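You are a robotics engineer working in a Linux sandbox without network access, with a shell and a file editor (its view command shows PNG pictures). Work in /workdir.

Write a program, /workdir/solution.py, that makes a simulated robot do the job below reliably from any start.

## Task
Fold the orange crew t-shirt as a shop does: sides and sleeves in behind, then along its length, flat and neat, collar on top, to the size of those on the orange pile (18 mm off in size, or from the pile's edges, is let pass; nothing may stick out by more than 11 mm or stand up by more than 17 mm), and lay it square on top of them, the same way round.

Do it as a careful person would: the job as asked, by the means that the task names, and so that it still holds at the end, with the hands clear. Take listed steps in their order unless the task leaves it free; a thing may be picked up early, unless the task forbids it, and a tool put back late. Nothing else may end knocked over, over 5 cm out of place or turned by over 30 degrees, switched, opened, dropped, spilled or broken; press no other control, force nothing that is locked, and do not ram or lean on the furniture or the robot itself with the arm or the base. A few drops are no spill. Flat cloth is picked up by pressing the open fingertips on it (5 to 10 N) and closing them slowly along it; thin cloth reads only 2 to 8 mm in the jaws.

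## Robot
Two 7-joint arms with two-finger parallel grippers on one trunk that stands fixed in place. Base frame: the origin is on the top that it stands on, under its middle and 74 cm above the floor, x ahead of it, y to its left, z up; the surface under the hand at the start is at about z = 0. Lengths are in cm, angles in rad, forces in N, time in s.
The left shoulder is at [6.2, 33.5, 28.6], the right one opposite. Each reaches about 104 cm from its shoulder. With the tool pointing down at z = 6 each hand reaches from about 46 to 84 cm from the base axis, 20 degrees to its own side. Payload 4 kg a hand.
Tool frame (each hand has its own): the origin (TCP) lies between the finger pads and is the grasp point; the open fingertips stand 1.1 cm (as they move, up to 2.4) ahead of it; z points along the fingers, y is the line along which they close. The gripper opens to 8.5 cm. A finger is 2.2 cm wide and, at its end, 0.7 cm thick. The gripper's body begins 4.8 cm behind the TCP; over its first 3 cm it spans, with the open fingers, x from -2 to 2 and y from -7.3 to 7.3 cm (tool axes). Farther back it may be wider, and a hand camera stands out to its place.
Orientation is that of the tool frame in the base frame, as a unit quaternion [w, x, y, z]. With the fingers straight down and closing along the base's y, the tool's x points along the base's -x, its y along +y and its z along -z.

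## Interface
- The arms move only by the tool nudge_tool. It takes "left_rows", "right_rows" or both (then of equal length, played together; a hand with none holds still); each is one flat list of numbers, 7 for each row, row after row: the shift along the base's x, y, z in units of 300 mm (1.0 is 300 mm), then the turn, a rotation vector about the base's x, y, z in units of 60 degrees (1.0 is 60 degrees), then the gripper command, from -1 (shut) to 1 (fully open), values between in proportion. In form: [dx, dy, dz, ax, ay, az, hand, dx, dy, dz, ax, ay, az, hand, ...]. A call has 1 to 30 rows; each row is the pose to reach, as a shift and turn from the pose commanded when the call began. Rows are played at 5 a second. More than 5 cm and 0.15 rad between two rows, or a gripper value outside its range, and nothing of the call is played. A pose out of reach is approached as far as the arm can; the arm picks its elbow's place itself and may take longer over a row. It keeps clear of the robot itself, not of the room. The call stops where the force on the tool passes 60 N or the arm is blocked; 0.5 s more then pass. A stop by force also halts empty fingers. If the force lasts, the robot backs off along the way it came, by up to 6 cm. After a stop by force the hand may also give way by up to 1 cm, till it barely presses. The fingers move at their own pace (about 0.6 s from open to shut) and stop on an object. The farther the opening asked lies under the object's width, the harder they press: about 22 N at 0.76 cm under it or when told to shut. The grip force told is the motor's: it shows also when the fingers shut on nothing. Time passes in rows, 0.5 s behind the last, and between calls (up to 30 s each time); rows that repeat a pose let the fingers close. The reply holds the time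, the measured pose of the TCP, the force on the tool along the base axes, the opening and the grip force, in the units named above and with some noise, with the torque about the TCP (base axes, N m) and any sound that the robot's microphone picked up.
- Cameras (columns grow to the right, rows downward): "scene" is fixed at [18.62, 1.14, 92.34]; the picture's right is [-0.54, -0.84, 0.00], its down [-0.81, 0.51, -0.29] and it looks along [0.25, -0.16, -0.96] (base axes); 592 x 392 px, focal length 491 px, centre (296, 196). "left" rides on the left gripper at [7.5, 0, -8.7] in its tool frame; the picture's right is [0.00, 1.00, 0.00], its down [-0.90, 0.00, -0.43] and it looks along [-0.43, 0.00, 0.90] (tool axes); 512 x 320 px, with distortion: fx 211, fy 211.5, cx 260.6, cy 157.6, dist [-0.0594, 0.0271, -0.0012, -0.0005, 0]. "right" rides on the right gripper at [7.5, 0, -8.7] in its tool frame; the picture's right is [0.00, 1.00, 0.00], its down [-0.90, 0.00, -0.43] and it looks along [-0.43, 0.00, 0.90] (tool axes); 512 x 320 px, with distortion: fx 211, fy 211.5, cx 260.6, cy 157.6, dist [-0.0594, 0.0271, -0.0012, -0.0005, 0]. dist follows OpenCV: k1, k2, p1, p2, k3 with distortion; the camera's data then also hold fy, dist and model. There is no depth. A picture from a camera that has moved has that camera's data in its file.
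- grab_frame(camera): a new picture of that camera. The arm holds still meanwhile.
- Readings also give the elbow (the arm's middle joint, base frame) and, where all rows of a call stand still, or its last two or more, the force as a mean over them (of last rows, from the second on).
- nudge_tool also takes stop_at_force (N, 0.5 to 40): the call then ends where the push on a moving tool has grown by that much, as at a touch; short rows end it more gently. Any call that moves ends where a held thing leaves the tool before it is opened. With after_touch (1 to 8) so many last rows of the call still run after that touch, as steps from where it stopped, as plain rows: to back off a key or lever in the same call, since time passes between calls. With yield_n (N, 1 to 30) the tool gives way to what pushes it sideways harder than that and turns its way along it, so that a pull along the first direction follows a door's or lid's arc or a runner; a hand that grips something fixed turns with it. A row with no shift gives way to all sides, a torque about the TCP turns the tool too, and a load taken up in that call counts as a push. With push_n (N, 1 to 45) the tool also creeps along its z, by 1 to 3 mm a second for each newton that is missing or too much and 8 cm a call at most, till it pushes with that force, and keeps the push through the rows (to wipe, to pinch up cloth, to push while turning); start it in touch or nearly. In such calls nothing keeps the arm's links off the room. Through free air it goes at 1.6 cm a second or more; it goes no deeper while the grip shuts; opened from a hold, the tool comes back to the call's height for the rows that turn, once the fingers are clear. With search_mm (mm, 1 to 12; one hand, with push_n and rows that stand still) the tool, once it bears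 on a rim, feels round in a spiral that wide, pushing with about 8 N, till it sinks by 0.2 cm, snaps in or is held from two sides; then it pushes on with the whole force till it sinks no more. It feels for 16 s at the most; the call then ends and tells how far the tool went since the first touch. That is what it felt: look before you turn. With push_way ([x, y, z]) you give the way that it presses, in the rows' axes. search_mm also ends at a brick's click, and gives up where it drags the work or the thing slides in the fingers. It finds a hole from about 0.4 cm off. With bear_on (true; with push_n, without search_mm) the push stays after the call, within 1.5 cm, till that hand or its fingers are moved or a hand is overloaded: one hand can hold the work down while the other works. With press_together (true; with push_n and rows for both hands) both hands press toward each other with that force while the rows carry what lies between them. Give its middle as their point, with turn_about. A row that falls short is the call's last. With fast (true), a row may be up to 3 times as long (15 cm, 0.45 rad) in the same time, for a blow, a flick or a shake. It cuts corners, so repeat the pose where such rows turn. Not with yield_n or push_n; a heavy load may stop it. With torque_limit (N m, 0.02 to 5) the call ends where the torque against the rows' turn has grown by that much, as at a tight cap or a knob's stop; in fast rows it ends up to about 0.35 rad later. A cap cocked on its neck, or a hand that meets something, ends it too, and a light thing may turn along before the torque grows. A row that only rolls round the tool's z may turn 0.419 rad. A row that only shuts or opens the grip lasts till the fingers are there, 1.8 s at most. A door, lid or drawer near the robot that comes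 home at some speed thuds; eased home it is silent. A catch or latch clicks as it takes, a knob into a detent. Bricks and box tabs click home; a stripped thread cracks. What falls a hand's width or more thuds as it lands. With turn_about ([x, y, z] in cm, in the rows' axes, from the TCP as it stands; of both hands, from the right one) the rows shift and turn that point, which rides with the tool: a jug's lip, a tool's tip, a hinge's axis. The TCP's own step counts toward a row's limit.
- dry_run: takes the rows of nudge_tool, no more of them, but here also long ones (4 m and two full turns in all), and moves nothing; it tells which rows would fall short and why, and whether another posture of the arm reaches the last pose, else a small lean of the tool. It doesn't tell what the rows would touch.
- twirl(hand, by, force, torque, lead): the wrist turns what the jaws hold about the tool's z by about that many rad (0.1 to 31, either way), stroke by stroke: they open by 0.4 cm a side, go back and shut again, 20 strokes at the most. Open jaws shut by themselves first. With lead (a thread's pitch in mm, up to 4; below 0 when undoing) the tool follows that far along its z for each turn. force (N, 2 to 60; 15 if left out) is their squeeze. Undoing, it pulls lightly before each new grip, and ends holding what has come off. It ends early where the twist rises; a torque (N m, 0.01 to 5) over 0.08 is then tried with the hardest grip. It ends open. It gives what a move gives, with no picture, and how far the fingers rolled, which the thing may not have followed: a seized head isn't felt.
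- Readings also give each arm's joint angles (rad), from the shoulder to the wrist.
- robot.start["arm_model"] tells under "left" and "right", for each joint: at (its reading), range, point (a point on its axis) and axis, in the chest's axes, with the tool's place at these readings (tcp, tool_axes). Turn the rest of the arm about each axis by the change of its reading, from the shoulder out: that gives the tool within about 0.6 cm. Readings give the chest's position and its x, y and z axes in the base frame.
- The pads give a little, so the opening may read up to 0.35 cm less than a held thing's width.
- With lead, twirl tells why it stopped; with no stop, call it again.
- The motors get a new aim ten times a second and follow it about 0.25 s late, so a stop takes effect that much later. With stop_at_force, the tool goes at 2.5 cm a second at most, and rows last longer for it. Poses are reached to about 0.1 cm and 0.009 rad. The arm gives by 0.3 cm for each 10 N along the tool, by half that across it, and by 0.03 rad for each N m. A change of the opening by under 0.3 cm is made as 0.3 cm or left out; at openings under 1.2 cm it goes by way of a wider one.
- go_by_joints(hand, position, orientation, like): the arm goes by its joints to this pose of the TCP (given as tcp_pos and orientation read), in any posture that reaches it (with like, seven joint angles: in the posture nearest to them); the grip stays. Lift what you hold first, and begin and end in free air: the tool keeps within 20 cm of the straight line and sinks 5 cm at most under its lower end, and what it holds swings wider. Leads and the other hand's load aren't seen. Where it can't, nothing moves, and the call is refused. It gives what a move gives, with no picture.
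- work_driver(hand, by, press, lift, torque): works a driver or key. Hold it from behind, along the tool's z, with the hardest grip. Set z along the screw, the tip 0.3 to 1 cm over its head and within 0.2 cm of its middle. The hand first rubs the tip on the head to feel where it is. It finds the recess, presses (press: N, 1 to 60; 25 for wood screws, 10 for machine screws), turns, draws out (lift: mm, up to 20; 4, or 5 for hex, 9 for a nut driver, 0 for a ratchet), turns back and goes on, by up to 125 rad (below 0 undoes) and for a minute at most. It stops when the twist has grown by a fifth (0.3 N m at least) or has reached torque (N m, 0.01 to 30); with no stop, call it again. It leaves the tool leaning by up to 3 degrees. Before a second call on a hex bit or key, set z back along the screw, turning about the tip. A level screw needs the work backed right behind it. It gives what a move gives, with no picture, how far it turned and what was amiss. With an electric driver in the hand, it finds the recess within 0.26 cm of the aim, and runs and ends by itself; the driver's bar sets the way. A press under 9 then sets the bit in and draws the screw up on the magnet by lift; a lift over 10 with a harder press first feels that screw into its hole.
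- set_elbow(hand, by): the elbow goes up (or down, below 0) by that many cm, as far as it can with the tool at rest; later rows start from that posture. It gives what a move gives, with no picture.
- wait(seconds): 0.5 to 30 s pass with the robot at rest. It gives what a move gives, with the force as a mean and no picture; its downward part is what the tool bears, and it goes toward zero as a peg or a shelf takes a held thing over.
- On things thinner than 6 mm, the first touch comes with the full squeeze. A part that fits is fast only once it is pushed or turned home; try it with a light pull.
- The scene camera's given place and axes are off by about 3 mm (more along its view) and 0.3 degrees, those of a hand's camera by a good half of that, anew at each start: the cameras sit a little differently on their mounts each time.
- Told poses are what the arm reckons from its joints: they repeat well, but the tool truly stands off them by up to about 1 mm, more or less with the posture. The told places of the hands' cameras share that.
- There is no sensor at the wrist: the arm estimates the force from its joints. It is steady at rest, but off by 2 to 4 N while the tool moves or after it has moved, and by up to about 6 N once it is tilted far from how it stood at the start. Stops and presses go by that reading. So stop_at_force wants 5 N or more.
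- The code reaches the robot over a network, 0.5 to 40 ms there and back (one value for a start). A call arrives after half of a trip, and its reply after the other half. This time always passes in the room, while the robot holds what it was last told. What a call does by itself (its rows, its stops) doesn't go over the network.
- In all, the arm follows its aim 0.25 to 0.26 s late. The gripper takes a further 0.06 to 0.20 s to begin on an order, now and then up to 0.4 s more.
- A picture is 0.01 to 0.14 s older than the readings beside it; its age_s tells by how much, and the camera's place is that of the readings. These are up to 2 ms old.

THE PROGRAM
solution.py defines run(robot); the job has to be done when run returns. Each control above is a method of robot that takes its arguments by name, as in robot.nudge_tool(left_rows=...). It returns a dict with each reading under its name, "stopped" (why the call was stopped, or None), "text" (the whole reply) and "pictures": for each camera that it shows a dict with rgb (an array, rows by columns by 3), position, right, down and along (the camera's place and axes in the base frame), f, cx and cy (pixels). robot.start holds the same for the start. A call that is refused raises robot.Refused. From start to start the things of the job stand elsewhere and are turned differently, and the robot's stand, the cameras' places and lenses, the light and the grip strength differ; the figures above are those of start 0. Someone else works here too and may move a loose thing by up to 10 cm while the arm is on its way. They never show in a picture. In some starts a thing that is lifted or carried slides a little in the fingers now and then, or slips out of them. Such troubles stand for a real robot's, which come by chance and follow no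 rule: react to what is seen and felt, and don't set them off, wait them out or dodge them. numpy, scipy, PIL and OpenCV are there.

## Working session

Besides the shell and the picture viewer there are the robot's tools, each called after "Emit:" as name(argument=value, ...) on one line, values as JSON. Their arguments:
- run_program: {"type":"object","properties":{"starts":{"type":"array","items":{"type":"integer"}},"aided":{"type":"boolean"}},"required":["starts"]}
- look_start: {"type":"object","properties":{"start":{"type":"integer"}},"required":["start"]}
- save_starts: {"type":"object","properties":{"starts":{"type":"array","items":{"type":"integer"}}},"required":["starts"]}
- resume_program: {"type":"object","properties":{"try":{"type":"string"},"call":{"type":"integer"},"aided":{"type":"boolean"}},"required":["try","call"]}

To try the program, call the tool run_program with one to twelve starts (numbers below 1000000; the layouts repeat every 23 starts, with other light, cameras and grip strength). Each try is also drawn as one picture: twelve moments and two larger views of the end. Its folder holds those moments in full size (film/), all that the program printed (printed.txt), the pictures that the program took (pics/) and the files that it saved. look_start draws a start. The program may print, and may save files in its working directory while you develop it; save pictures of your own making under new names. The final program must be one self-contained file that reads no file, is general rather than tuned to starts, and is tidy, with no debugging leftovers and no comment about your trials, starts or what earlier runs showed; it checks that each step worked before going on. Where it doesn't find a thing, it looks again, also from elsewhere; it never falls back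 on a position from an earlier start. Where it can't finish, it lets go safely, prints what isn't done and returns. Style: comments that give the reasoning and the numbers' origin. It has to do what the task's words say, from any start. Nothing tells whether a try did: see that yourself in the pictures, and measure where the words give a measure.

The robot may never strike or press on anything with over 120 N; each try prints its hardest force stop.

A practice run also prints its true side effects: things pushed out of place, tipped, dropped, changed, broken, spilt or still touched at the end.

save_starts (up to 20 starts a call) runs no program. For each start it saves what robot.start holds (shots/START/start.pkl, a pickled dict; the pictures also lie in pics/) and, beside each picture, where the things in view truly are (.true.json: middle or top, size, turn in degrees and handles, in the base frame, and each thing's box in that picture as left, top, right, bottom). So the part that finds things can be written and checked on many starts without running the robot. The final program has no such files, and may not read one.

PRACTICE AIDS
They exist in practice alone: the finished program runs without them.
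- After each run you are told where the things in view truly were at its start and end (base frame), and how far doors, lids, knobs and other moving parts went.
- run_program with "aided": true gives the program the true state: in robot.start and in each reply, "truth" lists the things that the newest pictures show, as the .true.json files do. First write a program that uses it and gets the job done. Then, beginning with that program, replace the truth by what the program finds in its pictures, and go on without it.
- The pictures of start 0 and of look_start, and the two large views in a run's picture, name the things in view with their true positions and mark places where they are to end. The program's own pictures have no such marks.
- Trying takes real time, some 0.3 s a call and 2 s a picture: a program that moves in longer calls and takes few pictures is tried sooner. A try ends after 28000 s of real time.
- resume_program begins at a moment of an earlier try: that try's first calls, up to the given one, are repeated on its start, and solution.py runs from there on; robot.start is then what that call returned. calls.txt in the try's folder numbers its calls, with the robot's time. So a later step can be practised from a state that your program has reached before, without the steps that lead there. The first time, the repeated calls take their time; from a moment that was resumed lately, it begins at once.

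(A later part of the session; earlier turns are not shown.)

```bash
cd /workdir; cat src/g_job.py; cat dev/exp4.py; cat dev/exp12.py
```

```text
# ------------------------------------------------------------------- the job

SWINGS = (0, 35, -35)           # a corner can be pinched from several sides

# The side folds. The first is the line that the hands hold; a fold's bend takes up
# cloth, so that line lies 1.1 cm farther out than the edge that it makes.
FOLD = HALF_WIDTH + 1.1
SHOULDER = np.array([np.interp(FOLD, (5.6, 14.5), (47.7, 43.3)), FOLD])
FOLD_HANDS = np.array([(SHOULDER[0] - 2.2, HALF_WIDTH - 1.4), (1.8, HALF_WIDTH - 1.4)])
TURN_BACK = 22.3                # the fingertips' height at the turn that makes the second

# The last fold: where the hands hold, and their way as (toward the hem, height, trail).
TUCK_GRIP = 6.7
TUCK = ((0, 6, 0), (9, 15, 0), (18, 22, 0), (28, 17, 0), (39, 7, 0), (42, 4.2, 15), (46, 5.7, 15), (46, 14, 0))


def side_folds(begin):
    """The stops (as in Lay) that fold both sides in. Held by the first fold's line, the
    shirt hangs with that side dropped behind it. Its far side is drawn onto the top,
    front down; then the hands turn back and lay the body over it, front up."""
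    z, b = TURN_BACK + fingertip(0.0), TURN_BACK - 1
    return [(begin, 42, 0), (b - 10, z + 1.6, 0), (b, z, 0), (b - 4, z - 1.4, 0), (0.4 * b, 0.55 * z, 10), (0.0, 3.6, 20)]


def fold_holds():
    """Holds on the first fold's line, at the shoulder and the hem, in the shirt's frame."""
    return [Hold(point, out, 1.8, 4.0, (0, 1), (0, 20, -20))
            for point, out in ((SHOULDER - (0.4, 0), (1, 0)), ((0.0, FOLD), (-1, 0)))]


def mirrored(frames):
    return Frame(frames.origin, frames.first, -frames.second)


class Job(Hands):
    """The steps from the heap to the pile."""

    def __init__(self, robot):
        super().__init__(robot)
        self.last, self.left_at = None, []      # the last lay, if it went well, and where it let go
        self.lanes = self.by_edge = 0           # lays of these kinds in a row
        self.misses = []                        # holds with which a lay failed

    # The bench and the pile

    def survey(self):
        """Map the bench and find the pile. Returns where the shirt seems to be."""
        rig, bench = self.rig, self.bench
        spheres = {h: rig.spheres(h)[0] for h in HANDS}
        pictures = [Picture(data, camera, spheres) for camera, data in rig.robot.start["pictures"].items()]
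        bench.find_edge(pictures)
        bench.learn(pictures)
        rig.raise_elbows()
        # The middle of the strip that both hands work on, then to its left and right.
        middle = np.array([40.0, 0.0])
        middle -= bench.normal * short(bench.depth(middle), 22)
        for shift in (15, 45, -20):
            place = middle + bench.along * min(shift, rig.walls[1][1] - middle @ bench.along - 25)
            new = self.pictures_of(place, bench.along, 58, 20)
            bench.find_edge(new)
            pictures += new
            view = TopView(pictures, bench, np.array([35.0, 15.0]), np.array([75.0, 105.0]), 3.0, cell=0.5)
            if self.measure_pile(find_slab(view)[0].centre):
                view = TopView(pictures, bench, np.array([35.0, 15.0]), np.array([75.0, 105.0]), 1.5, bench.pile.box(1.5), 0.5)
                try:
                    return Cloth(view, bench).centre
                except Trouble:
                    return middle
        raise Trouble("the pile was not found")

    def measure_pile(self, near):
        """Look at the pile from close above; at first also from aside, for its height."""
        bench = self.bench
        top = 4.0 if bench.pile is None else bench.pile.top
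        for _ in range(2):
            above = self.picture_of(near, 42)
            slab, likeness = find_slab(TopView([above], bench, near, 32, top - 1), near, 15)
            if likeness > 0.7 and norm(slab.centre - near) < 6:
                break
            near = slab.centre
        if likeness < 0.7:
            return False
        if bench.pile is None:
            aside = self.picture_of(slab.centre, 42, offset=-16 * self.rig.arms[above.camera].outward(slab.centre))
            height, agreement = print_height([above, aside], slab)
            top = height + 0.6 if agreement > 0.8 else top      # the print lies in a slight hollow
        # A folded shirt is widest about 1.7 cm under its top.
        view = TopView([above], bench, slab.centre, 22, top - 1.7)
        slab = fit_slab(view, find_slab(view, slab.centre, 4)[0])
        self.rig.block = bench.pile = Slab(slab.centre, slab.along, slab.size, top)
        self.note("pile", slab.centre, bearing(slab.along), slab.size, top, likeness)
        return True

    def see_shirt(self, centre, long_way=None, height=58.0, name=""):
        """Find the whole shirt, looking first at `centre`."""
        bench = self.bench
        long_way = bench.along if long_way is None else long_way
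        pictures, cloth = [], None
        elsewhere = iter((35, -35, 70, -70))
        while len(pictures) < 12:
            pictures += self.pictures_of(centre, long_way, height)
            under = TopView(pictures[-2:], bench, bench.pile.centre, 16, bench.pile.top - 1.7, cell=0.5)
            u, v = np.moveaxis(bench.pile.local(under.grid.xy), -1, 0)
            plain = (bench.pile.distance(under.grid.xy) < -2.5) & ((u < -3) | (np.abs(v) > 7))
            if (plain & under.known & ~under.cloth).sum() * under.grid.cell ** 2 > 15:
                self.measure_pile(bench.pile.centre)        # bare top shows there: it was moved
            try:
                cloth = Cloth(TopView(pictures, bench, centre, 55, 0.5, bench.pile.box(1.5)), bench)
            except Trouble:
                centre = centre + bench.along * next(elsewhere, 0)
                continue
            if (cloth.unseen < 4 and norm(cloth.centre - centre) < 20) or len(pictures) >= 6:
                break
            if len(pictures) >= 4:
                pictures.append(self.rig.picture("scene"))
            centre, long_way = cloth.centre, turned(long_way, 0 if len(pictures) < 4 else 60)
        if cloth is None:
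            raise Trouble("the shirt was not found")
        self.show(cloth, name)
        return cloth

    def show(self, *what):
        pass

    # Where to work

    def tuck_room(self, strips):
        """A price for the room that the last fold takes. The collar may hang a little over
        the top's edge before it, and the fold itself afterwards."""
        bench, xy = self.bench, strips.world(along_rim(STRIP * [1.42, 1] - (20, 0), 4.0))
        u = strips.local(np.moveaxis(xy, -2, 0))[..., 0].T
        depth = bench.depth(xy) + np.interp(u, (-20, -10, 35, LENGTH), (2, 0, 0, 5))
        return ((short(np.minimum(bench.clear(xy), bench.pile.distance(xy)).min(-1), 3.0) / 2.5) ** 2
                + (short(depth.min(-1), 4.0) / 4) ** 2 + short(bench.fence(xy).min(-1), 0.0) / 10)

    def find_stations(self):
        """Try the last fold on the model at many places; keep those where it can be done."""
        rig, middle = self.rig, np.array([LENGTH / 2, 0.0])
        xy = self.bench.grid.xy[::2, ::2].reshape(-1, 2)
        xy = xy[(np.maximum(*(rig.reach(h, xy) for h in HANDS)) < 3) & (self.bench.room(xy) > HALF_WIDTH)]
        place, turn = (v.ravel() for v in np.meshgrid(range(len(xy)), Lay.TURNS))
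        strips = facing(xy[place] - middle[0] * heading(turn), turn)
        efforts = []
        for hands in (HANDS, HANDS[::-1]):
            efforts.append(0.0)
            for ahead, z, way in ((0, 2, strips.second), (18, 22, None), (44, 4, None)):
                places = {h: strips.world(middle + (-ahead, v)) for h, v in zip(hands, (TUCK_GRIP, -TUCK_GRIP))}
                # So close together, the hands have room only well ahead of the columns.
                efforts[-1] += rig.tangle(places) / 4 + sum(
                    rig.reach(h, spot, way, z) + (short(spot[:, 0], 30.0) / 10) ** 2 for h, spot in places.items()) / 2
        order, traits, found = np.min(efforts, 0) + self.tuck_room(strips), np.c_[xy[place] / 8, strips.first * 3.5], {}
        for _ in range(120):
            i = order.argmin()
            order += 0.5 * (norm(traits - traits[i]) < 1)
            order[i] = np.inf
            try:
                found[i] = self.plan_tuck(strips[i]).cost
            except Trouble:
                continue
        if not found:
            raise Trouble("there is no room for the last fold")
        self.stations, self.station_prices = strips[list(found)], np.array(list(found.values()))
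        self.note("stations", len(found), np.sort(self.station_prices)[::8])

    def station_price(self, strips):
        """The price of the last fold for shirts in these frames, with a slide before it."""
        middle = np.array([LENGTH / 2, 0.0])
        shift = norm(strips.world(middle)[:, None] - self.stations.world(middle))
        turn = np.abs(wrap(bearing(strips.first)[:, None] - bearing(self.stations.first)))
        slide = np.minimum(shift / 8 + turn / 30, 0.5) + shift / 60 + turn_price(1.5 * turn)
        return (self.station_prices / 2 + slide).min(1)

    def plan_lays(self):
        """Price the four kinds of lay, the last first: each must leave the shirt where
        the hands can go on with it."""
        rig, bench, home = self.rig, self.bench, self.home()
        self.find_stations()

        def lying(xy):
            return bench.cramp(xy) + (norm(xy.mean(-2) - home) / 45) ** 2

        def folded(frames, _):
            strips = shirt_in(frames, *FOLD_HANDS)
            rim = strips.world(along_rim(STRIP, 8.0))
            return lying(rim) / 2 + (short(bench.room(rim).min(1), 3.5) / 3) ** 2 + self.station_price(strips)

        def opened(frames, stops):
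            shirt, far = shirt_in(frames, TIP - (0, 2.5), HEM - (-2, 2)), stops[1][0]
            return (lying(frames.world(spread_over(np.array([(21, 0), (29, far), (-17, far), (-21, 0)]))))
                    + self.pinch_price(shirt, *fold_holds()) + self.fold.onward(mirrored(shirt)) / 2
                    + (short(bench.room(shirt.world([TIP, HEM])).min(1), 3.5) / 2) ** 2)

        def halved(frames, stops):
            half, far = DIAGONAL / 2 - 1, min(33, stops[0][0] - 2)
            pairs = [(Hold((side * 9, far), (0, 1), swings=SWINGS), Hold((side * half, 1), (side, 0), swings=SWINGS)) for side in (1, -1)]
            return (lying(frames.world(spread_over(np.array([(half, 0), (14, far), (-14, far), (-half, 0)]))))
                    + sum(np.minimum(self.pinch_price(frames, *pair), 3.0) for pair in pairs) / 2)

        def long(frames, stops):
            far = min(55, stops[0][0] - 2)
            ends = (Hold((0, far), (0, 1), swings=SWINGS), Hold((0, -1), (0, -1), swings=SWINGS))
            onward = [self.diagonal.onward(Frame(frames.origin, frames.second * a, frames.first * b)) for a in (1, -1) for b in (1, -1)]
            return (lying(frames.world(spread_over(np.array([(0, 0), (9, 15), (9, far - 10), (0, far), (-9, far - 10), (-9, 15)]))))
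                    + self.pinch_price(frames, *ends) + np.min(onward, 0))

        def draws(path, hang, *options):
            return [(path(hang, draw), price) for draw, price in options]

        self.fold = Lay(rig, bench, norm(np.subtract(*FOLD_HANDS)), ((side_folds(-6), 0), (side_folds(-1), 0.3)), folded)
        self.side = Lay(rig, bench, norm(TIP - HEM) - 4, draws(doubled_under, 50, (33, 0), (28, 0.3), (24, 1.0)), opened, 1.5)
        self.diagonal = Lay(rig, bench, DIAGONAL - 5, draws(drawn_out, 34, (40, 0), (34, 0.3), (29, 0.8), (24, 1.6)), halved)
        self.lane = Lay(rig, bench, 0, draws(drawn_out, 57, (64, 0), (57, 0.4), (50, 1.2)), long)

    # Spreading the shirt and folding its sides

    def edge_hold(self, cloth, k, bite=3.0):
        return Hold(cloth.rim[k], cloth.out[k], bite, bite + 2, swings=SWINGS)

    def corner(self, cloth, merit):
        """The rim's point with the most merit, sharp corners preferred. A little chance
        keeps a pinch that has failed from being tried again just so."""
        merit = merit - 12 * cloth.share - 3 * short(self.bench.room(cloth.rim + cloth.out * 2), 1.5) - 30 * ~cloth.true_edge
        merit -= short(1.5, np.minimum(*(self.rig.reach(h, cloth.rim) for h in HANDS))) * 5
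        return (merit - sum(8.0 * (norm(cloth.rim - miss) < 4) for miss in self.misses[-3:])).argmax()

    def plan_fold(self, cloth, shirt):
        """The lay that folds both sides in, if the shirt's +v side lies flat enough."""
        fits = [cloth.fit(shirt, hold.point) for hold in fold_holds()]
        holds = [hold.placed(frame) for hold, (frame, _) in zip(fold_holds(), fits)]
        gap, span = max(gap for _, gap in fits), norm(holds[0].point - holds[1].point)
        self.note("ready", np.array([fits[0][1], fits[1][1], span]))
        if gap > 0.7 or span < 38:
            raise Trouble("the shirt's side is not flat")
        plan = self.plan_lay(holds, self.fold, np.where(self.fold.frames.handedness() == shirt.handedness(), np.inf, 0.0))
        plan.cost += 2 * gap
        return plan

    def plan_side(self, cloth, ends, price):
        """Hung by a sleeve's tip and the hem's corner, the shirt falls open. The face that
        is up now stays up where the cloth ends on the same side of the holds."""
        holds = [self.edge_hold(cloth, k) for k in ends]
        same = self.side.frames.handedness() == np.sign(left_of(holds[0].point - holds[1].point) @ (cloth.centre - holds[1].point))
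        plan = self.plan_lay(holds, self.side, np.where(same == (cloth.print_area > 8), 0.0, 20.0 if self.last is self.side else 4.0))
        plan.cost += price
        return plan

    def next_lay(self, cloth):
        """The plan that takes a shirt which is not yet folded farthest on."""
        def best(plans):
            found = []
            for plan, *arguments in plans:
                try:
                    found.append(plan(*arguments))
                except Trouble as why:
                    self.note("no", why)
            return min(found, key=lambda plan: plan.cost, default=None)

        flanks, plan = cloth.flanks()[:2], None
        self.note("flanks", np.array([flank[0] for flank in flanks] + [9, 9]))
        if cloth.print_area > 15:
            plan = best((self.plan_fold, cloth, shirt) for _, shirt, _ in flanks)
        # Four lays by its side that have not opened it: it is tangled, so begin anew.
        if not plan and self.by_edge < 4:
            plan = best((self.plan_side, cloth, ends, price) for price, _, ends in flanks)
        # Hung by one point, the shirt's lowest point is a corner; laid out long, that is its
        # far end. Hung by that one, the far end is the opposite corner, 53 to 58 cm away.
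        far = self.corner(cloth, norm(cloth.rim - self.left_at[0]) if self.last is self.lane else 0.3 * norm(cloth.rim - cloth.centre))
        near = self.corner(cloth, norm(cloth.rim - cloth.rim[far]))
        self.note("length", norm(cloth.rim[far] - cloth.rim[near]))
        if not plan and self.last is self.lane and norm(cloth.rim[far] - cloth.rim[near]) > 55 - 5 * (self.lanes - 1):
            plan = best([(self.plan_lay, [self.edge_hold(cloth, k) for k in (far, near)], self.diagonal)])
        return plan or self.plan_lay([self.edge_hold(cloth, far, 3.0 if self.last is self.lane else 4.0)], self.lane)

    def open_out(self, cloth):
        """Do the next lay. Returns where to look for the shirt then: its middle and its long way."""
        plan = self.next_lay(cloth)
        kind, frame = plan.kind, plan.frame
        missed, self.last = len(self.misses), None
        self.misses += [hold.point for hold in plan.holds.values()]
        self.lay(plan)
        del self.misses[missed:]
        self.last, self.left_at = kind, kind.hands_at(frame, 0.0)
        self.lanes = self.lanes + 1 if kind is self.lane else 0
        self.by_edge = self.by_edge + (kind is self.side) if kind is not self.lane else 0
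        if kind is self.lane:
            return frame.world((0, 27)), frame.second
        return frame.world((0, 10 if kind is self.fold else 17)), frame.first

    # Folding along the length

    def plan_tuck(self, strip, length=LENGTH):
        """The plan for the last fold. The hands lean apart to pass each other."""
        middle = length / 2 - 0.4
        holds = [Hold((middle, side * TUCK_GRIP), (1, 0), 0.0, 7.0, (1, 0), splays=[(0, -lean * side) for lean in (-8, 4, 16, 26)])
                 for side in (1, -1)]
        paths = [[(at(strip.world(hold.point - (ahead, 0)), z), 0, strip.first * trail) for ahead, z, trail in TUCK] for hold in holds]
        plan = self.plan_carry([hold.placed(strip) for hold in holds], paths)
        plan.cost += self.tuck_room(strip) + sum((1 + poses[k][1][2, 2]) for poses in plan.poses.values() for k in (4, 7))
        plan.frame = Frame(strip.world((middle - 30, 0)), -strip.first, -strip.second)
        return plan

    def fold_length(self, strip, length, slides):
        """Fold along the length, or first slide the shirt to where that can be done. Lifted
        by its middle line just until the hem comes free, and carried on toward the hem, it
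        lies down with the hem's half under the collar's. Lifted higher, the sleeves would
        swing out. Returns the plan that was done."""
        try:
            plan = self.plan_tuck(strip, length)
        except Trouble:
            plan = None
        self.note("stay", plan and plan.cost, self.station_prices.min())
        if not plan or plan.cost > self.station_prices.min() + 1.0 + slides / 2:
            plan = self.plan_slide(strip, np.array([(37, 0), (11, 0)]), along_rim(STRIP, 8.0), self.stations, self.station_prices)
            self.slide(plan)
            return plan
        self.note("tuck", list(plan.holds), strip.origin, round(bearing(strip.first)), plan.cost, plan)
        self.pinch(plan, check=False)
        self.rig.move(*(plan.leg(k) for k in range(2, len(plan) - 2)))
        self.check_grip(plan.holds)
        self.let_go([plan.leg(-2), plan.leg(-1)])
        return plan
def body(robot):
    j=Job(robot); c=j.survey(); log('walls',[round(o) for n,o in j.rig.walls]); way=None; name='heap'; slides=0
    for step in range(9):
        try:
            cloth=j.see_shirt(c,way,45 if name=='strip' else 58,name=name)
            if not step: j.plan_lays(); j.note('planned',0)
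            c=cloth.centre
            if name=='packet': break
            if name=='strip':
                s,length,sides=cloth.strip(); log('WID',round(length,1),np.round(sides[::5],1).tolist(),'print',s.local(cloth.print_middle).round(1))
                w=sides[:,1]-sides[:,0]
                if 45<length<51 and w.max()<23 and w[:38].min()>18 and cloth.print_area>40:
                    p=j.fold_length(s,length,slides); slides+=1; name='packet' if p.holds else 'strip'; c,way=p.frame.world((0 if p.holds else 24,0)),p.frame.first
                    continue
            c,way=j.open_out(cloth); slides=0; name={j.lane:'lane',j.diagonal:'diag',j.side:'side',j.fold:'strip'}[j.last]
        except Trouble as w:
            log('Trouble',w); j.make_safe(); name='unknown'
    robot.wait(seconds=.5)
def see_packet(j,c,name):
    pic=j.picture_of(c,42); view=TopView([pic],j.bench,c,30,1.2,j.bench.pile.box(1.5)); s,like=find_slab(view,c,14); s=fit_slab(view,s)
    cl=Cloth(view,j.bench); j.show(cl,name); log('PACKET',s.centre.round(1),round(bearing(s.along),1),s.size.round(1),round(like,2),j.rig.robot.truth['shirt']['top_z'])
    return s,cl
def see_top(j,name):
    P=j.bench.pile; pic=j.picture_of(P.centre,42); view=TopView([pic],j.bench,P.centre,22,P.top+.5); t=j.rig.robot.truth
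    s,like=find_slab(view,P.centre,8); s=fit_slab(view,s); sh=t['shirt']
    show(view.grid,mosaic(view),name,sh['own_corners']+[sh['neck']],[Slab(P.centre,P.along,(24.4,21.5),0).corners()])
    log('TOP',P.local(s.centre).round(1),round(wrap(bearing(s.along)-bearing(P.along)),1),s.size.round(1),round(like,2),'true c',P.local(np.array(sh['centre'][:2])).round(1),sh['centre'][2],'top',sh['top_z'],'corners',P.local(np.array(sh['corners'])[:,:2]).round(1).tolist(),'own',P.local(np.array(sh['own_corners']+[sh['neck']])[:,:2]).round(1).tolist(),[p[2] for p in sh['own_corners']+[sh['neck']]],'pile',t['pile']['centre'],t['pile']['yaw'])
def goto(j,goal,c):
    for k in range(5):
        s,cl=see_packet(j,c,f'p{k}'); d=goal.origin-s.centre; t=wrap(bearing(goal.first)-bearing(s.along))
        if norm(d)<2 and abs(t)<5: break
        a,b=(x.ravel() for x in np.meshgrid([1,.75,.5,.25],[1,.75,.5])); G=facing(s.centre+d/.92*a[:,None],bearing(s.along)+t/.8*b)
        plan=j.plan_slide(s,np.zeros((1,2)),along_rim(s.local(s.corners()),6.),G,(1-a)*norm(d)/20+(1-b)*abs(t)/30); j.slide(plan); c=plan.frame.origin
    return s,cl
def pull(j,s,cl,ang,zs,bite=4.,w=6.5,over=2.,L=18.,step=2.5,zl=.7):
    g,P=j.rig,j.bench.pile; out=s.way(heading(ang))
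    if 10<ang<80: edge=cl.rim[(cl.rim@out).argmax()]
    else:
        u=(cl.rim-s.centre)@left_of(out); k=np.where(abs(u)<.5,cl.rim@out,-999).argmax(); edge=cl.rim[k]
    H=Hold(edge,out,bite,w); hl=s.local(H.spots(0)[1]); d1=P.way(heading(ang)); p1=P.world(hl)+d1*over; p0=H.spots(0)[1]
    a0,a1=p0-L*out,p1-L*d1; m=norm(a1-a0); f=np.linspace(0,1,9)[:,None]; B=[a0,a0+out*m/3,a1-d1*m/3,a1]
    a=(1-f)**3*B[0]+3*f*(1-f)**2*B[1]+3*f*f*(1-f)*B[2]+f**3*B[3]; d=unit((1-f)**2*(B[1]-B[0])+2*f*(1-f)*(B[2]-B[1])+f*f*(B[3]-B[2]))
    Z=np.interp(f[:,0],*zs); top=P.top+fingertip(0)
    stops=[(at(x+L*e,z+fingertip(0)),wrap(bearing(e)-bearing(out)),(0,0)) for x,e,z in zip(a,d,Z)]; t=stops[-1][1]
    stops+=[(at(p1,top+zl),t,(0,0)),(at(p1+d1*4,top+zl+1),t,(0,0)),(at(p1+d1*4,top+11),t,(0,0))]
    g.block=None; plan=g.rehearse({'left':j.carry_ways('left',H,stops,left_of(d1))}); plan.holds={'left':H}; log('NOTE pull',plan.cost,hl)
    j.pinch(plan,False); g.move(*(plan.leg(k)|{'step':step} for k in range(2,len(plan)-2)))
    p=g.aim['left'][0]; g.withdraw({'left':(p+at(d1*2.3,-.3),None,5.),'rows':4},plan.leg(-2),{'left':(*plan.leg(-1)['left'],OPEN)})
def body(robot):
    v=variant(); j=resumed(robot); P=j.bench.pile; c=np.array(robot.truth['shirt']['centre'][:2]) if robot.truth else np.array([36.8,-14.5])
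    ang={'a':42,'b':42,'c':90,'d':90}[v[0]]
    s,cl=goto(j,Frame(P.centre-P.way(heading(ang))*(36 if ang<80 else 28),P.first,P.second),c)
    pull(j,s,cl,ang,{'a':([0,.1,1],[5,7,7]),'b':([0,.15,.7,1],[6,13,13,8]),'c':([0,.2,.7,1],[6,13,13,8]),'d':([0,.1,1],[5,7,7])}[v[0]])
    see_top(j,'end'+v); robot.wait(seconds=.5)
def side_views(j,c,z,name,azs=(0,90),h='left'):
    g=j.rig; ims=[]; blk=g.block; g.block=j.bench.pile
    for az in azs:
        ways=[]
        for da,el,dist,roll in itertools.product((0,15,-15,30,-30),(12,20,28,36),(30,36),(1,-1)):
            eye=at(c,z)+dist*at(-heading(az+da)*np.cos(np.radians(el)),np.sin(np.radians(el))); sight=unit(at(c,z)-eye); right=unit(np.cross(sight,UP))*roll
            zz=spin(right,CAMERA_PITCH-12)@sight; r=np.column_stack([np.cross(right,zz),right,zz]); ways.append((abs(da)/60+el/20,[(eye-r@CAMERA_PLACE,r)],roll))
        plan=g.rehearse({h:ways})
        if not plan: continue
        g.begin(plan); pic=g.picture(h); u,v=pic.project(at(c,z)); u,v=int(u),int(v); im=np.pad(pic.rgb,((200,200),(200,200),(0,0)))[v+200-55:v+200+55,u+200-125:u+200+125]
        ims.append(cv2.resize(im[::plan.notes[h],::plan.notes[h]],None,fx=2.5,fy=2.5,interpolation=cv2.INTER_CUBIC))
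    if ims: _shown[0]+=1; cv2.imwrite(f'top_{_shown[0]:02d}_{name}side.png',np.vstack(ims)[:,:,::-1])
    g.block=blk
def pat(j,S,base,spots,way,force=10,w=4.,depth=1.):
    g=j.rig; g.block=None; ways=[]
    for flip in(1,-1):
        P=[]
        for uv in spots:
            p=at(S.world(uv),base); cl=S.way(way)*flip; r=tool_down(cl,g.arms['left'].easy_lean(p+UP*2,way=left_of(cl),limit=36)); q=tips_at(p,r,w); P+=[(q+UP*5.5,r),(q+UP*depth,r),(q+UP*5.5,r)]
        ways.append((0,[(P[0][0]+UP*5,P[0][1])]+P,None))
    plan=g.rehearse({'left':ways}); g.begin(plan)
    for k in range(len(spots)):
        g.withdraw({'left':(*plan.leg(1+3*k)['left'],w)},plan.leg(2+3*k)|{'rows':4},plan.leg(3+3*k))
    g.withdraw({'left':(g.aim['left'][0]+UP*6,None,OPEN)})
def body(robot):
    v=variant(); j=resumed(robot); P=j.bench.pile; c=np.array(robot.truth['shirt']['centre'][:2]); A=bearing(P.first)
    s,cl=see_packet(j,c,'p')
    if v=='e': side_views(j,s.centre,1.5,'before',(A-90+180,A,A-90))
    pull(j,s,cl,90,{'e':([0,.2,.7,1],[6,13,13,8]),'f':([0,.15,1],[5,8.5,7.5])}[v[0]],bite=2.6,w=5,over=.5)
    see_top(j,'end'+v); side_views(j,P.centre,5.5,'end',(A,A+90,A-90))
    pat(j,P,P.top,[(9.5,7),(9.5,0),(9.5,-7),(0,7)],(0,1),depth=.8)
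    see_top(j,'pat'+v); robot.wait(seconds=.5)
```

```bash
cd /workdir; cat dev/exp10.py; echo ------; cat dev/exp11.py; echo -----; cat dev/setup.py dev/dbg.py dev/dbg2.py dev/mk.sh dev/st.py dev/rows.py dev/lg.sh; ls runs | tail -50
```

```text
def film(j,h='scene'):
    p=j.rig.picture(h); j.frames.append(cv2.resize(p.rgb,(453,300),interpolation=cv2.INTER_AREA)); cv2.imwrite('top_00_film.png',np.hstack(j.frames)[:,:,::-1])
def carry(j,holds,paths,way,along=None,check=False):
    def build(i):
        B={}
        for h,H,P in zip(orders[i],holds,paths):
            B[h]=[(price,poses+[j.carry_pose(h,np.array(p,float),H.closing(0)*n[1],np.array(n[2])+(way*l if np.ndim(l)==0 else l),along) for p,l in P],n) for price,poses,n in j.pinch_ways(h,H)]
        return B
    orders=list(itertools.permutations(HANDS,len(holds))); i,plan=j.rig.choose([0,0],build); log('NOTE',orders[i],plan.cost)
    j.pinch(plan,dict(zip(orders[i],holds)),check); return plan
def zlay(j,vs,vh,Hs,Hh,X=49.,Y=18.,less=1.):
    g=j.rig; holds=[Hold((47-vs,21.6-(vs-10.8)*.5),(0,1),1.8,4.,(1,0)),Hold((47.9-vh,-22.6),(0,-1),1.8,4.,(1,0))]; way=np.array([1.,0])
    def P(y,H):
        W=H-less; X_=X-(Hh-H)/2
        return [((36,y*.95,12),0),((28,y*.95+Y/2,36),0),((22,y*.95+Y,42),0),((X_-10,y+Y,H+4),0),((X_,y+Y,H+2.4),0),((X_-4,y+Y,H+1),0),((X_-W*.6,y+Y,H*.5+2.4),10),((X_-W,y+Y,3.6),20),((X_-W-4,y+Y,5),20),((X_-W-4,y+Y,14),10)]
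    plan=carry(j,holds,[P(20.,Hs),P(-20.,Hh)],way,way,True)
    g.move(*(plan.leg(k) for k in(2,3,4))); w=(j.stretch(46,1.)-1.5-40)/2
    L=[{h:(plan.poses[h][k][0]+[0,w*sg,0],plan.poses[h][k][1]) for h,sg in zip(HANDS,(1,-1))} for k in range(5,12)]
    g.move(*L[:5]); j.let_go(L[5:])
def widths(cloth,ys):
    xy=cloth.view.grid.xy[cloth.mask]; return [np.round([xy[abs(xy[:,1]-y)<.6,0].min()-.12,xy[abs(xy[:,1]-y)<.6,0].max()+.12],1).tolist() for y in ys]
def tuck(j,c,y0,pts=((9,15),(18,22),(28,17),(39,7)),w=8.,lean=15,zl=4.2,xs=(7.3,-7.3),roll=0):
    g=j.rig; T=pts[-1][0]
    holds=[Hold((c+x,y0),(0,1),0,w,(0,1),splays=[(-np.sign(x)*l,0) for l in(-8,4,16,26)]) for x in xs]
    P=lambda x:[((c+x,y0,5.5),0)]+[((c+x,y0-a,b),np.array([-np.sign(x)*roll*(b>10),0])) for a,b in pts]+[((c+x,y0-T-3,zl),lean),((c+x,y0-T-7,zl+1.5),lean),((c+x,y0-T-7,14),0)]
    plan=carry(j,holds,[P(x) for x in xs],np.array([0,1.])); n=3+len(pts)
    g.move(*(plan.leg(k) for k in range(2,n+1))); j.let_go([plan.leg(n+1),plan.leg(n+2)])
def strip_and_tuck(j,v,**k):
    cl=j.see_shirt(np.array([37,18.]),name='strip'+v,height=45); xy=cl.view.grid.xy[cl.mask]; lo,hi=np.percentile(xy[:,1],[.3,99.7])
    W=widths(cl,lo+np.array([2,12,24,33,41])); log('WID',lo,hi,W,[round(b-a,1) for a,b in W])
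    tuck(j,np.mean(W[2]),(lo+hi)/2-.4,**k)
    cl=j.see_shirt(np.array([37,-12.]),name='packet'+v,height=45); xy=cl.view.grid.xy[cl.mask]; lo,hi=np.percentile(xy[:,1],[.3,99.7])
    W=widths(cl,lo+np.array([2,7,12,16,19])); log('WID',hi-lo,W,[round(b-a,1) for a,b in W])

def tuck2(j,c,y0,path,w=8.,xs=(7.,-7.)):
    # path: (x,y,z,turn,lean)
    g=j.rig
    holds=[Hold((c+x,y0),(0,1),0,w,(0,1),splays=[(-np.sign(x)*l,0) for l in(-8,4,16,26)]) for x in xs]
    def build(i):
        B={}
        for h,H,x in zip(orders[i],holds,xs):
            B[h]=[(price,poses+[j.carry_pose(h,at(np.array([c+dx,y0+dy])+turned((x,0),t),z),turned(H.closing(0)*n[1],t),turned(np.array(n[2])+(0,l),t)) for dx,dy,z,t,l in path],n) for price,poses,n in j.pinch_ways(h,H)]
        return B
    orders=list(itertools.permutations(HANDS,2)); i,plan=g.choose([0,0],build); log('NOTE',orders[i],plan.cost)
    j.pinch(plan,dict(zip(orders[i],holds)),False); n=len(path)
    g.move(*(plan.leg(k) for k in range(2,n))); j.let_go([plan.leg(n),plan.leg(n+1)])
def body(robot):
    v=variant(); j=resumed(robot); g=j.rig; j.frames=[]; j.measure_pile=lambda *a:0
    end=lambda x,y,t:[(*(np.array([x,y])+turned((0,-a),t)),z,t,l) for a,z,l in((0,17,0),(11,7,0),(14,4.2,15),(18,5.7,15),(18,14,0))]
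    P={'a':[(0,0,6,0,0),(0,0,28,0,0),(0,8,28,0,0),(0,0,28,0,0)]+end(0,-14,0),
       'b':[(0,0,6,0,0),(0,-4,28,0,0),(-8,-12,28,45,0),(-15,-19,28,90,0)]+end(-1,-19,90),
       'c':[(0,0,6,0,0),(0,-1,17,0,0),(0,-6,23,0,0)]+end(0,-15,0),
       'd':[(0,0,6,0,0),(0,-9,15,0,0),(0,-18,21,0,0)]+end(0,-28,0)}[v]
    tuck2(j,37.15,18.7,P,*([6.,(6.3,-6.3)] if v=='d' else []))
    cl=j.see_shirt(np.array([37.15+P[-3][0],18.7+P[-3][1]])+turned((0,11),P[-1][3]),name='packet'+v,height=45)
    robot.wait(seconds=.5)
------
def dry(g,h,p1,r1,n=20):
    p0,r0=g.aim[h]; rows=[]
    for f in np.arange(1,n+1)/n: rows+=[*((p1-p0)*f/30),*(turn_between(r0,r1)*f/(np.pi/3)),1]
    r=g.robot.robot.dry_run(**{h+'_rows':[float(x) for x in rows]}); log('DRY',h,p0.round(),p1.round(),[k for k in r if k not in('text',)][:8],r['text'][:700])
    q=g.joints(h); out=[]
    for f in np.arange(1,n+1)/n:
        q=g.arms[h].follow(q,(p0+(p1-p0)*f)[None],(Rotation.from_rotvec(turn_between(r0,r1)*f).as_matrix()@r0)[None],3); s=g.arms[h].spheres(q)
        d=norm(s[0,4:,:2]-[0,0])-RADII[4:]; out.append(f'{g.strain(h,q,s)[0]:.1f}/{g.crowding(s,g.spheres(OTHER[h]))[0]:.1f}/{d.min():.0f}#{d.argmin()+4}')
    log(*out)
def body(robot):
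    j=Hands(robot); g=j.rig; g.take_up({h:g.rests(h)[2] for h in HANDS})
    for h,p0,p1 in(('left',(35,-5,54),(0,-16,54)),('left',(30,10,54),(-10,0,54)),('right',(20,13,30),(-10,0,30)),('right',(30,0,45),(0,0,45)),('left',(30,0,20),(0,0,20)),('right',(25,-5,20),(5,25,20))):
        p0,p1=np.array(p0,float),np.array(p1,float); c=-left_of(g.arms[h].outward(p0)); _,r=j.carry_pose(h,p0,c)
        try:
            g.take_up({h:g.arms[h].postures(p0[None],r[None],np.zeros(1))[0],OTHER[h]:g.rests(OTHER[h])[2]}); dry(g,h,p1,j.carry_pose(h,p1,c)[1])
        except Trouble as w: log('no',w)
-----
def resumed(robot):
    import sys; sys.path.insert(0,'/workdir/dev'); from sim import LAY
    j=Job(robot); g,b=j.rig,j.bench; a,d,end,px,py,pa,hx,hy=LAY[start_no()%23]; b.normal=heading(a); b.along=left_of(b.normal); b.offset=d
    g.walls=[(-b.normal,80-d),(b.along,end),(-b.along,70)]; taken=np.zeros(b.grid.shape,bool)
    for n,o in g.walls: taken|=b.grid.xy@n>o
    for f in (*b.columns,(0,0)): taken|=norm(b.grid.xy-f)<6
    b.clearance=b.grid.depth(~taken); b.pile=Slab((px,py),heading(pa),(23.7,21.5),4.1); b.learn=lambda p:None
    g.grip={h:g.opening(h) if g.opening(h)>1 else 0. for h in HANDS}
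    return j
def corners(j): return np.array(j.rig.robot.truth['shirt']['own_corners'])[:,:2]
# development helpers, appended to the program's parts
import os, time, pickle, traceback
def log(*a):
    with open('log.txt','a') as f: print(*a,file=f)
def start_no():
    import re
    return int(re.findall(r'start(\d+)',os.getcwd())[-1])
class Spy:
    def __init__(s,robot):
        s.robot=robot; s.start=robot.start; s.Refused=robot.Refused; s.n=0; s.pics=[]; s.tag=''; s.truth={}; s.last=robot.start; s.t0=time.time()
        s.note(robot.start)
        if 'arm_model' not in s.start:
            log('resumed; keys',list(s.start))
            s.start={**pickle.load(open(f'/workdir/shots/{start_no()%23}/start.pkl','rb')),**s.start}
    def note(s,r):
        for t in r.get('truth',[]) or []:
            if 'crew' in t['name']: s.truth['shirt']=t
            elif 'folded' in t['name'] and t['centre'][2]>2: s.truth['pile']=t
    def __getattr__(s,name):
        f=getattr(s.robot,name)
        def call(**k):
            t=time.time(); s.n+=1
            try: r=f(**k)
            except Exception as e:
                log(f'#{s.n} {name} REFUSED {e}'); raise
            s.note(r)
            if name=='grab_frame':
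                s.pics.append((f'#{s.n} {s.tag}',k['camera'],dict(r['pictures'][k['camera']],joints={h:s.last[h+'_joint angles'] for h in HANDS},truth=dict(s.truth))))
                t=s.truth.get('shirt',{})
                log(f'#{s.n} pic[{len(s.pics)-1}] {k["camera"]} {s.tag}',*[t.get(x) for x in('own_corners','neck','lies_open','top_z')])
            elif 'time' in r:
                s.last=r
                hs=[h for h in HANDS if h+'_rows' in k or k.get('hand')==h] or HANDS
                log(f'#{s.n} {name[:5]} {s.tag} t={r["time"]} real={time.time()-t:.0f}',*[f"{h[0]}:{np.round(r[h+'_tcp_pos'],1).tolist()} F{r[h+'_wrist_force']} o{r[h+'_opening']}" for h in hs],(r['stopped'] or '')[:110])
            return r
        return call
    def save(s):
        pickle.dump(s.pics,open('pics.pkl','wb')); log('END real',round(time.time()-s.t0),'sim',s.last['time'])
_shown=[0]
def show(grid,rgb,name,marks=(),lines=(),box=None):
    im=np.ascontiguousarray(rgb[::-1,::-1].astype('u1')); k=2 if grid.cell>=.2 and im.shape[0]<400 else 1
    im=cv2.resize(im,None,fx=k,fy=k,interpolation=cv2.INTER_CUBIC)
    def px(p):
        i=(np.asarray(p)[:2]-grid.low)/grid.cell
        return int((grid.shape[1]-.5-i[1])*k),int((grid.shape[0]-.5-i[0])*k)
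    for j,l in enumerate(lines): cv2.polylines(im,[np.array([px(p) for p in l])],True,[(0,255,0),(0,255,255),(255,0,255)][j%3],1)
    for j,p in enumerate(marks):
        cv2.circle(im,px(p),3,(0,0,255),-1); cv2.putText(im,str(j),px(p),0,.45,(255,255,255),1)
    _shown[0]+=1
    cv2.imwrite(f'top_{_shown[0]:02d}_{name}.png',im[:,:,::-1])
def variant():
    import fcntl
    with open('/workdir/dev/queue.txt','r+') as f:
        fcntl.flock(f,fcntl.LOCK_EX); L=f.read().split(); f.seek(0); f.truncate(); f.write(' '.join(L[1:]))
    log('variant',L[:1]); return L[0] if L else 'a'
def plan_pic(self,plan,name,poly=None):
    b=self.bench; k=2; g=b.grid; im=np.stack([(b.depth(g.xy)>0)*(90+90*(b.clearance>0))]*3,-1).astype('u1'); im=np.ascontiguousarray(cv2.resize(im,None,fx=k,fy=k)[::-1,::-1])
    px=lambda p:(int((g.shape[1]-.5-(p[1]-g.low[1]))*k),int((g.shape[0]-.5-(p[0]-g.low[0]))*k))
    cv2.fillPoly(im,[np.array([px(p) for p in b.pile.corners()])],(60,120,200))
    if poly is not None: cv2.polylines(im,[np.array([px(p) for p in poly])],True,(0,0,0),1)
    for h,P in plan.poses.items():
        c=(255,0,0) if h=='left' else (0,0,255); cv2.polylines(im,[np.array([px(p) for p,r in P])],False,c,1); cv2.circle(im,px(P[0][0]),4,c,1); cv2.circle(im,px(max(P,key=lambda t:t[0][2])[0]),3,c,-1)
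    _shown[0]+=1; cv2.imwrite(f'plan_{_shown[0]:02d}_{name}.png',im[40:-40,30:-30])
def _note(self,*a):
    if isinstance(a[-1],Plan): plan_pic(self,a[-1],a[0],getattr(self,'poly',None)); a=a[:-1]
    log('NOTE',*[np.round(x,1).tolist() if isinstance(x,(np.ndarray,float)) and np.size(x)>1 else (round(float(x),2) if isinstance(x,float) else x) for x in a],'cpu',round(time.process_time()))
_states=[]
def mosaic(view):
    P=view.grid.points(view.z); rgb=np.zeros((*view.grid.shape,3)); ws=np.zeros(view.grid.shape)+1e-30
    for p in view.pictures:
        seen,c=p.sample(P,p.rgb); w=seen*(unit(p.eye-P)[...,2]/norm(p.eye-P)*50)**12; rgb+=c*w[...,None]; ws+=w
    return rgb/ws[...,None]
def _show(self,cloth,name,lines=(),marks=None):
    v=cloth.view; t=self.rig.robot.truth.get('shirt'); b=self.bench
    c=np.clip(((cloth.centre-v.grid.low)/v.grid.cell).astype(int),0,None); n=int((40 if cloth.area>620 or 'lane' in name else 22)/v.grid.cell); lo=np.maximum(c-n,0); rgb=mosaic(v)[lo[0]:c[0]+n,lo[1]:c[1]+n]
    g=Grid(v.grid.low+lo*v.grid.cell,v.grid.low+(lo+rgb.shape[:2])*v.grid.cell-1e-6,v.grid.cell)
    k=v.grid.read(np.arange(v.known.size).reshape(v.known.shape).astype('f4'),cloth.rim[cloth.true_edge],0).astype(int)
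    full=mosaic(v); full.reshape(-1,3)[k]=(0,255,0); rgb=full[lo[0]:c[0]+n,lo[1]:c[1]+n]
    show(g,rgb,name,(t['own_corners']+[t['neck']] if t else []) if marks is None else marks,[None][:0]+list(lines))
    log('SEE',name,'area',round(cloth.area),'print',round(cloth.print_area),'unseen',cloth.unseen,'centre',np.round(cloth.centre,1))
    spy=self.rig.robot; ids=[[i for i,(_,_,d) in enumerate(spy.pics) if d['rgb'] is p.rgb] for p in v.pictures]
    _states.append(dict(name=name,pics=[i[0] for i in ids if i],centre=(v.grid.xy[0,0]+v.grid.xy[-1,-1])/2,pile=b.pile.__dict__,normal=b.normal,offset=b.offset,clearance=b.clearance,walls=self.rig.walls,colours=dict(b.colours),truth=t,call=spy.n))
    pickle.dump(_states,open('states.pkl','wb')); pickle.dump(spy.pics,open('pics.pkl','wb'))
Job.note=_note; Job.show=_show
def why(g,ways):
    out=[];T={}
    for h,W in ways.items():
        arm=g.arms[h]; best=None
        for price,poses,note in W:
            for sw in SWIVELS:
                q=arm.postures(poses[0][0][None],poses[0][1][None],np.array([sw])); row=[]
                for k,(p,r) in enumerate(poses):
                    p0,r0=poses[max(k-1,0)]; w=(0,'')
                    for f in(.25,.5,.75,1):
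                        goal=p0+(p-p0)*f; q=arm.follow(q,goal[None],(Rotation.from_rotvec(turn_between(r0,r)*f).as_matrix()@r0)[None],3); s=arm.spheres(q)
                        m=np.minimum(q-arm.low,arm.high-q)[0]; wl=g.walls; g.walls=[]; a=g.strain(h,q,s)[0]; g.walls=wl; b=g.strain(h,q,s)[0]-a; j=(short(m,.2)/.15).max()**2
                        c={'j%d'%m.argmin():j,'wall':b,'near':a-j,'miss':3*short(.3,norm(arm.forward(q)[0][0]-goal))}; kk=max(c,key=c.get); w=max(w,(sum(c.values()),kk))
                    row.append(w)
                if best is None or max(row)[0]<max(best)[0]: best=row; P=poses
        out.append(h+' '+' '.join(f'{k}:{v:.1f}{n}@{np.round(P[k][0]).tolist()}' for k,(v,n) in enumerate(best) if v>.7) if best else h+' noway')
    return ' | '.join(out)
_choose=Rig.choose
def _ch(self,prices,build,*a,**k):
    try: return _choose(self,prices,build,*a,**k)
    except Trouble:
        for i in np.argsort(prices)[[0,3,12,40] if len(prices)>40 else [0]]: log('WHY',round(float(prices[i]),2),why(self,build(i)))
        raise
if os.environ.get('WHY'): Rig.choose=_ch
#!/bin/bash
# mk.sh exp.py : build a development solution.py
cd /workdir
cat src/[a-y]_*.py dev/dbg.py dev/dbg2.py > solution.py
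for f in "$@"; do cat dev/$f >> solution.py; done
cat >> solution.py <<'X'

def run(robot):
    spy=Spy(robot)
    try: body(spy)
    except Exception: log(traceback.format_exc())
    finally: spy.save()
X
python3 -c "import ast;ast.parse(open('solution.py').read())"
# load recorded states as Cloth objects
import sys,glob,pickle,os,re,numpy as np,cv2
sys.path.insert(0,'/workdir/dev')
import builtins
ns={}; exec(compile(''.join(open(f).read() for f in sorted(glob.glob('/workdir/src/[a-y]_*.py')))+open('/workdir/dev/dbg.py').read()+open('/workdir/dev/dbg2.py').read(),'src','exec'),ns)
globals().update({k:v for k,v in ns.items() if k[0]!='_'})
class Fake:
    def __init__(s,n): s.start=pickle.load(open(f'/workdir/shots/{n%23}/start.pkl','rb'))
def states(pattern,names=None):
    for d in sorted(x for p in pattern.split(',') for x in glob.glob('/workdir/runs/'+p)):
        if not os.path.exists(d+'/states.pkl'): continue
        S=pickle.load(open(d+'/states.pkl','rb')); P=pickle.load(open(d+'/pics.pkl','rb')); n=int(d.split('start')[-1])
        for k,s in enumerate(S):
            if names and not any(s['name'].startswith(x) for x in names): continue
            j=Job(Fake(n)); b=j.bench; p=s['pile']; b.pile=Slab(p['centre'],p['along'],p['size'],p['top']); b.normal=s['normal']; b.along=left_of(b.normal); b.offset=s['offset']; b.clearance=s['clearance']; j.rig.walls=s['walls']; b.colours=s['colours']
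            pics=[Picture(P[i][2],P[i][1],{h:j.rig.arms[h].spheres(np.array([P[i][2]['joints'][h]]))[0] for h in HANDS}) for i in s['pics']]
            yield f"{d.split('/')[-1][:3]}s{n}.{k}{s['name']}",j,s,pics
def cloths(pattern,names=None):
    for name,j,s,pics in states(pattern,names):
        yield name,j,s,Cloth(TopView(pics,j.bench,s['centre'],55,.5,j.bench.pile.box(1.5)),j.bench)
def tile(c,name,lines=(),marks=(),W=330,half=38,view=None,centre=None):
    v=view or c.view; g=v.grid; centre=c.centre if centre is None else centre; rgb=np.pad(mosaic(v),((200,200),(200,200),(0,0))); i=((centre-g.low)/g.cell).astype(int)+200; n=int(half/g.cell)
    im=cv2.resize(rgb[i[0]-n:i[0]+n,i[1]-n:i[1]+n][::-1,::-1,::-1].astype('u1'),(W,W),interpolation=cv2.INTER_AREA if W<2*n else cv2.INTER_CUBIC); c0=g.low+(i-200-.5)*g.cell
    px=lambda p:(int(round(W/2-(p[1]-c0[1])*W/2/half)),int(round(W/2-(p[0]-c0[0])*W/2/half)))
    for k,l in enumerate(lines): cv2.polylines(im,[np.array([px(p) for p in l])],False,[(0,255,0),(255,255,0),(255,0,255)][k%3],1)
    for k,p in enumerate(marks): cv2.circle(im,px(p),3,(255,0,0),-1); cv2.putText(im,str(k),px(p),0,.45,(255,255,255),1)
    for r,t in enumerate(name.split('\n')): cv2.putText(im,t,(3,13+15*r),0,.45,(0,0,0),3); cv2.putText(im,t,(3,13+15*r),0,.45,(0,255,255),1)
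    return im
def sheet(ims,c=6):
    while len(ims)%c: ims.append(ims[0]*0)
    cv2.imwrite('/workdir/dev/v.png',np.vstack([np.hstack(ims[i:i+c]) for i in range(0,len(ims),c)]))
# rows.py run W [starts]: one row of states for each try, same scale
import sys; sys.path.insert(0,'/workdir/dev'); from st import *
W=int(sys.argv[2]); rows={}; names=sys.argv[3].split(',') if len(sys.argv)>3 else None
for name,j,s,c in cloths(sys.argv[1],names):
    if 'heap' in name: continue
    fl=c.flanks()[:2]; t=s['truth']
    lines=[np.array([c.rim[e[0]],f.world(ARMPIT),c.rim[e[1]]]) for p,f,e in fl]
    rows.setdefault(name.split('.')[0],[]).append(tile(c,name[4:]+f' L{int(name[4:].split(".")[0])%23}\n'+' '.join(f'{p:.1f}' for p,_,_ in fl)+f' p{c.print_area:.0f}',lines,t['own_corners']+[t['neck']] if t else [],W,34))
if names: sheet(sum(rows.values(),[]),1920//W)
else:
    n=max(map(len,rows.values())); sheet([im for r in rows.values() for im in r+[r[0]*0]*(n-len(r))],n)
#!/bin/bash
# lg.sh run [pattern]
for d in /workdir/runs/$1*; do s=${d##*start}; echo "== ${d##*/} L$((s%23))"; grep -E "${2:-NOTE|SEE|LEN|SIDE|FIT|WID|STAY|Trouble|Error|WHY|^no|END}" $d/log.txt | sed 's/ cpu [0-9]*//' | cut -c1-${W:-170}; done
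049_start60
050_start60
051_start60
052_start60
053_start60
054_start60
055_start60
056_start60
057_start60
058_start460
058_start461
058_start462
058_start464
058_start465
058_start468
058_start469
058_start471
058_start474
058_start478
058_start479
058_start481
059_start14
060_start483
060_start484
060_start485
060_start486
060_start487
060_start489
060_start491
060_start492
060_start494
060_start496
060_start501
060_start504
061_start506
061_start507
061_start508
061_start509
061_start510
061_start512
061_start514
061_start515
061_start517
061_start519
061_start524
061_start527
062_start60
063_start60
064_start60
065_start60
```

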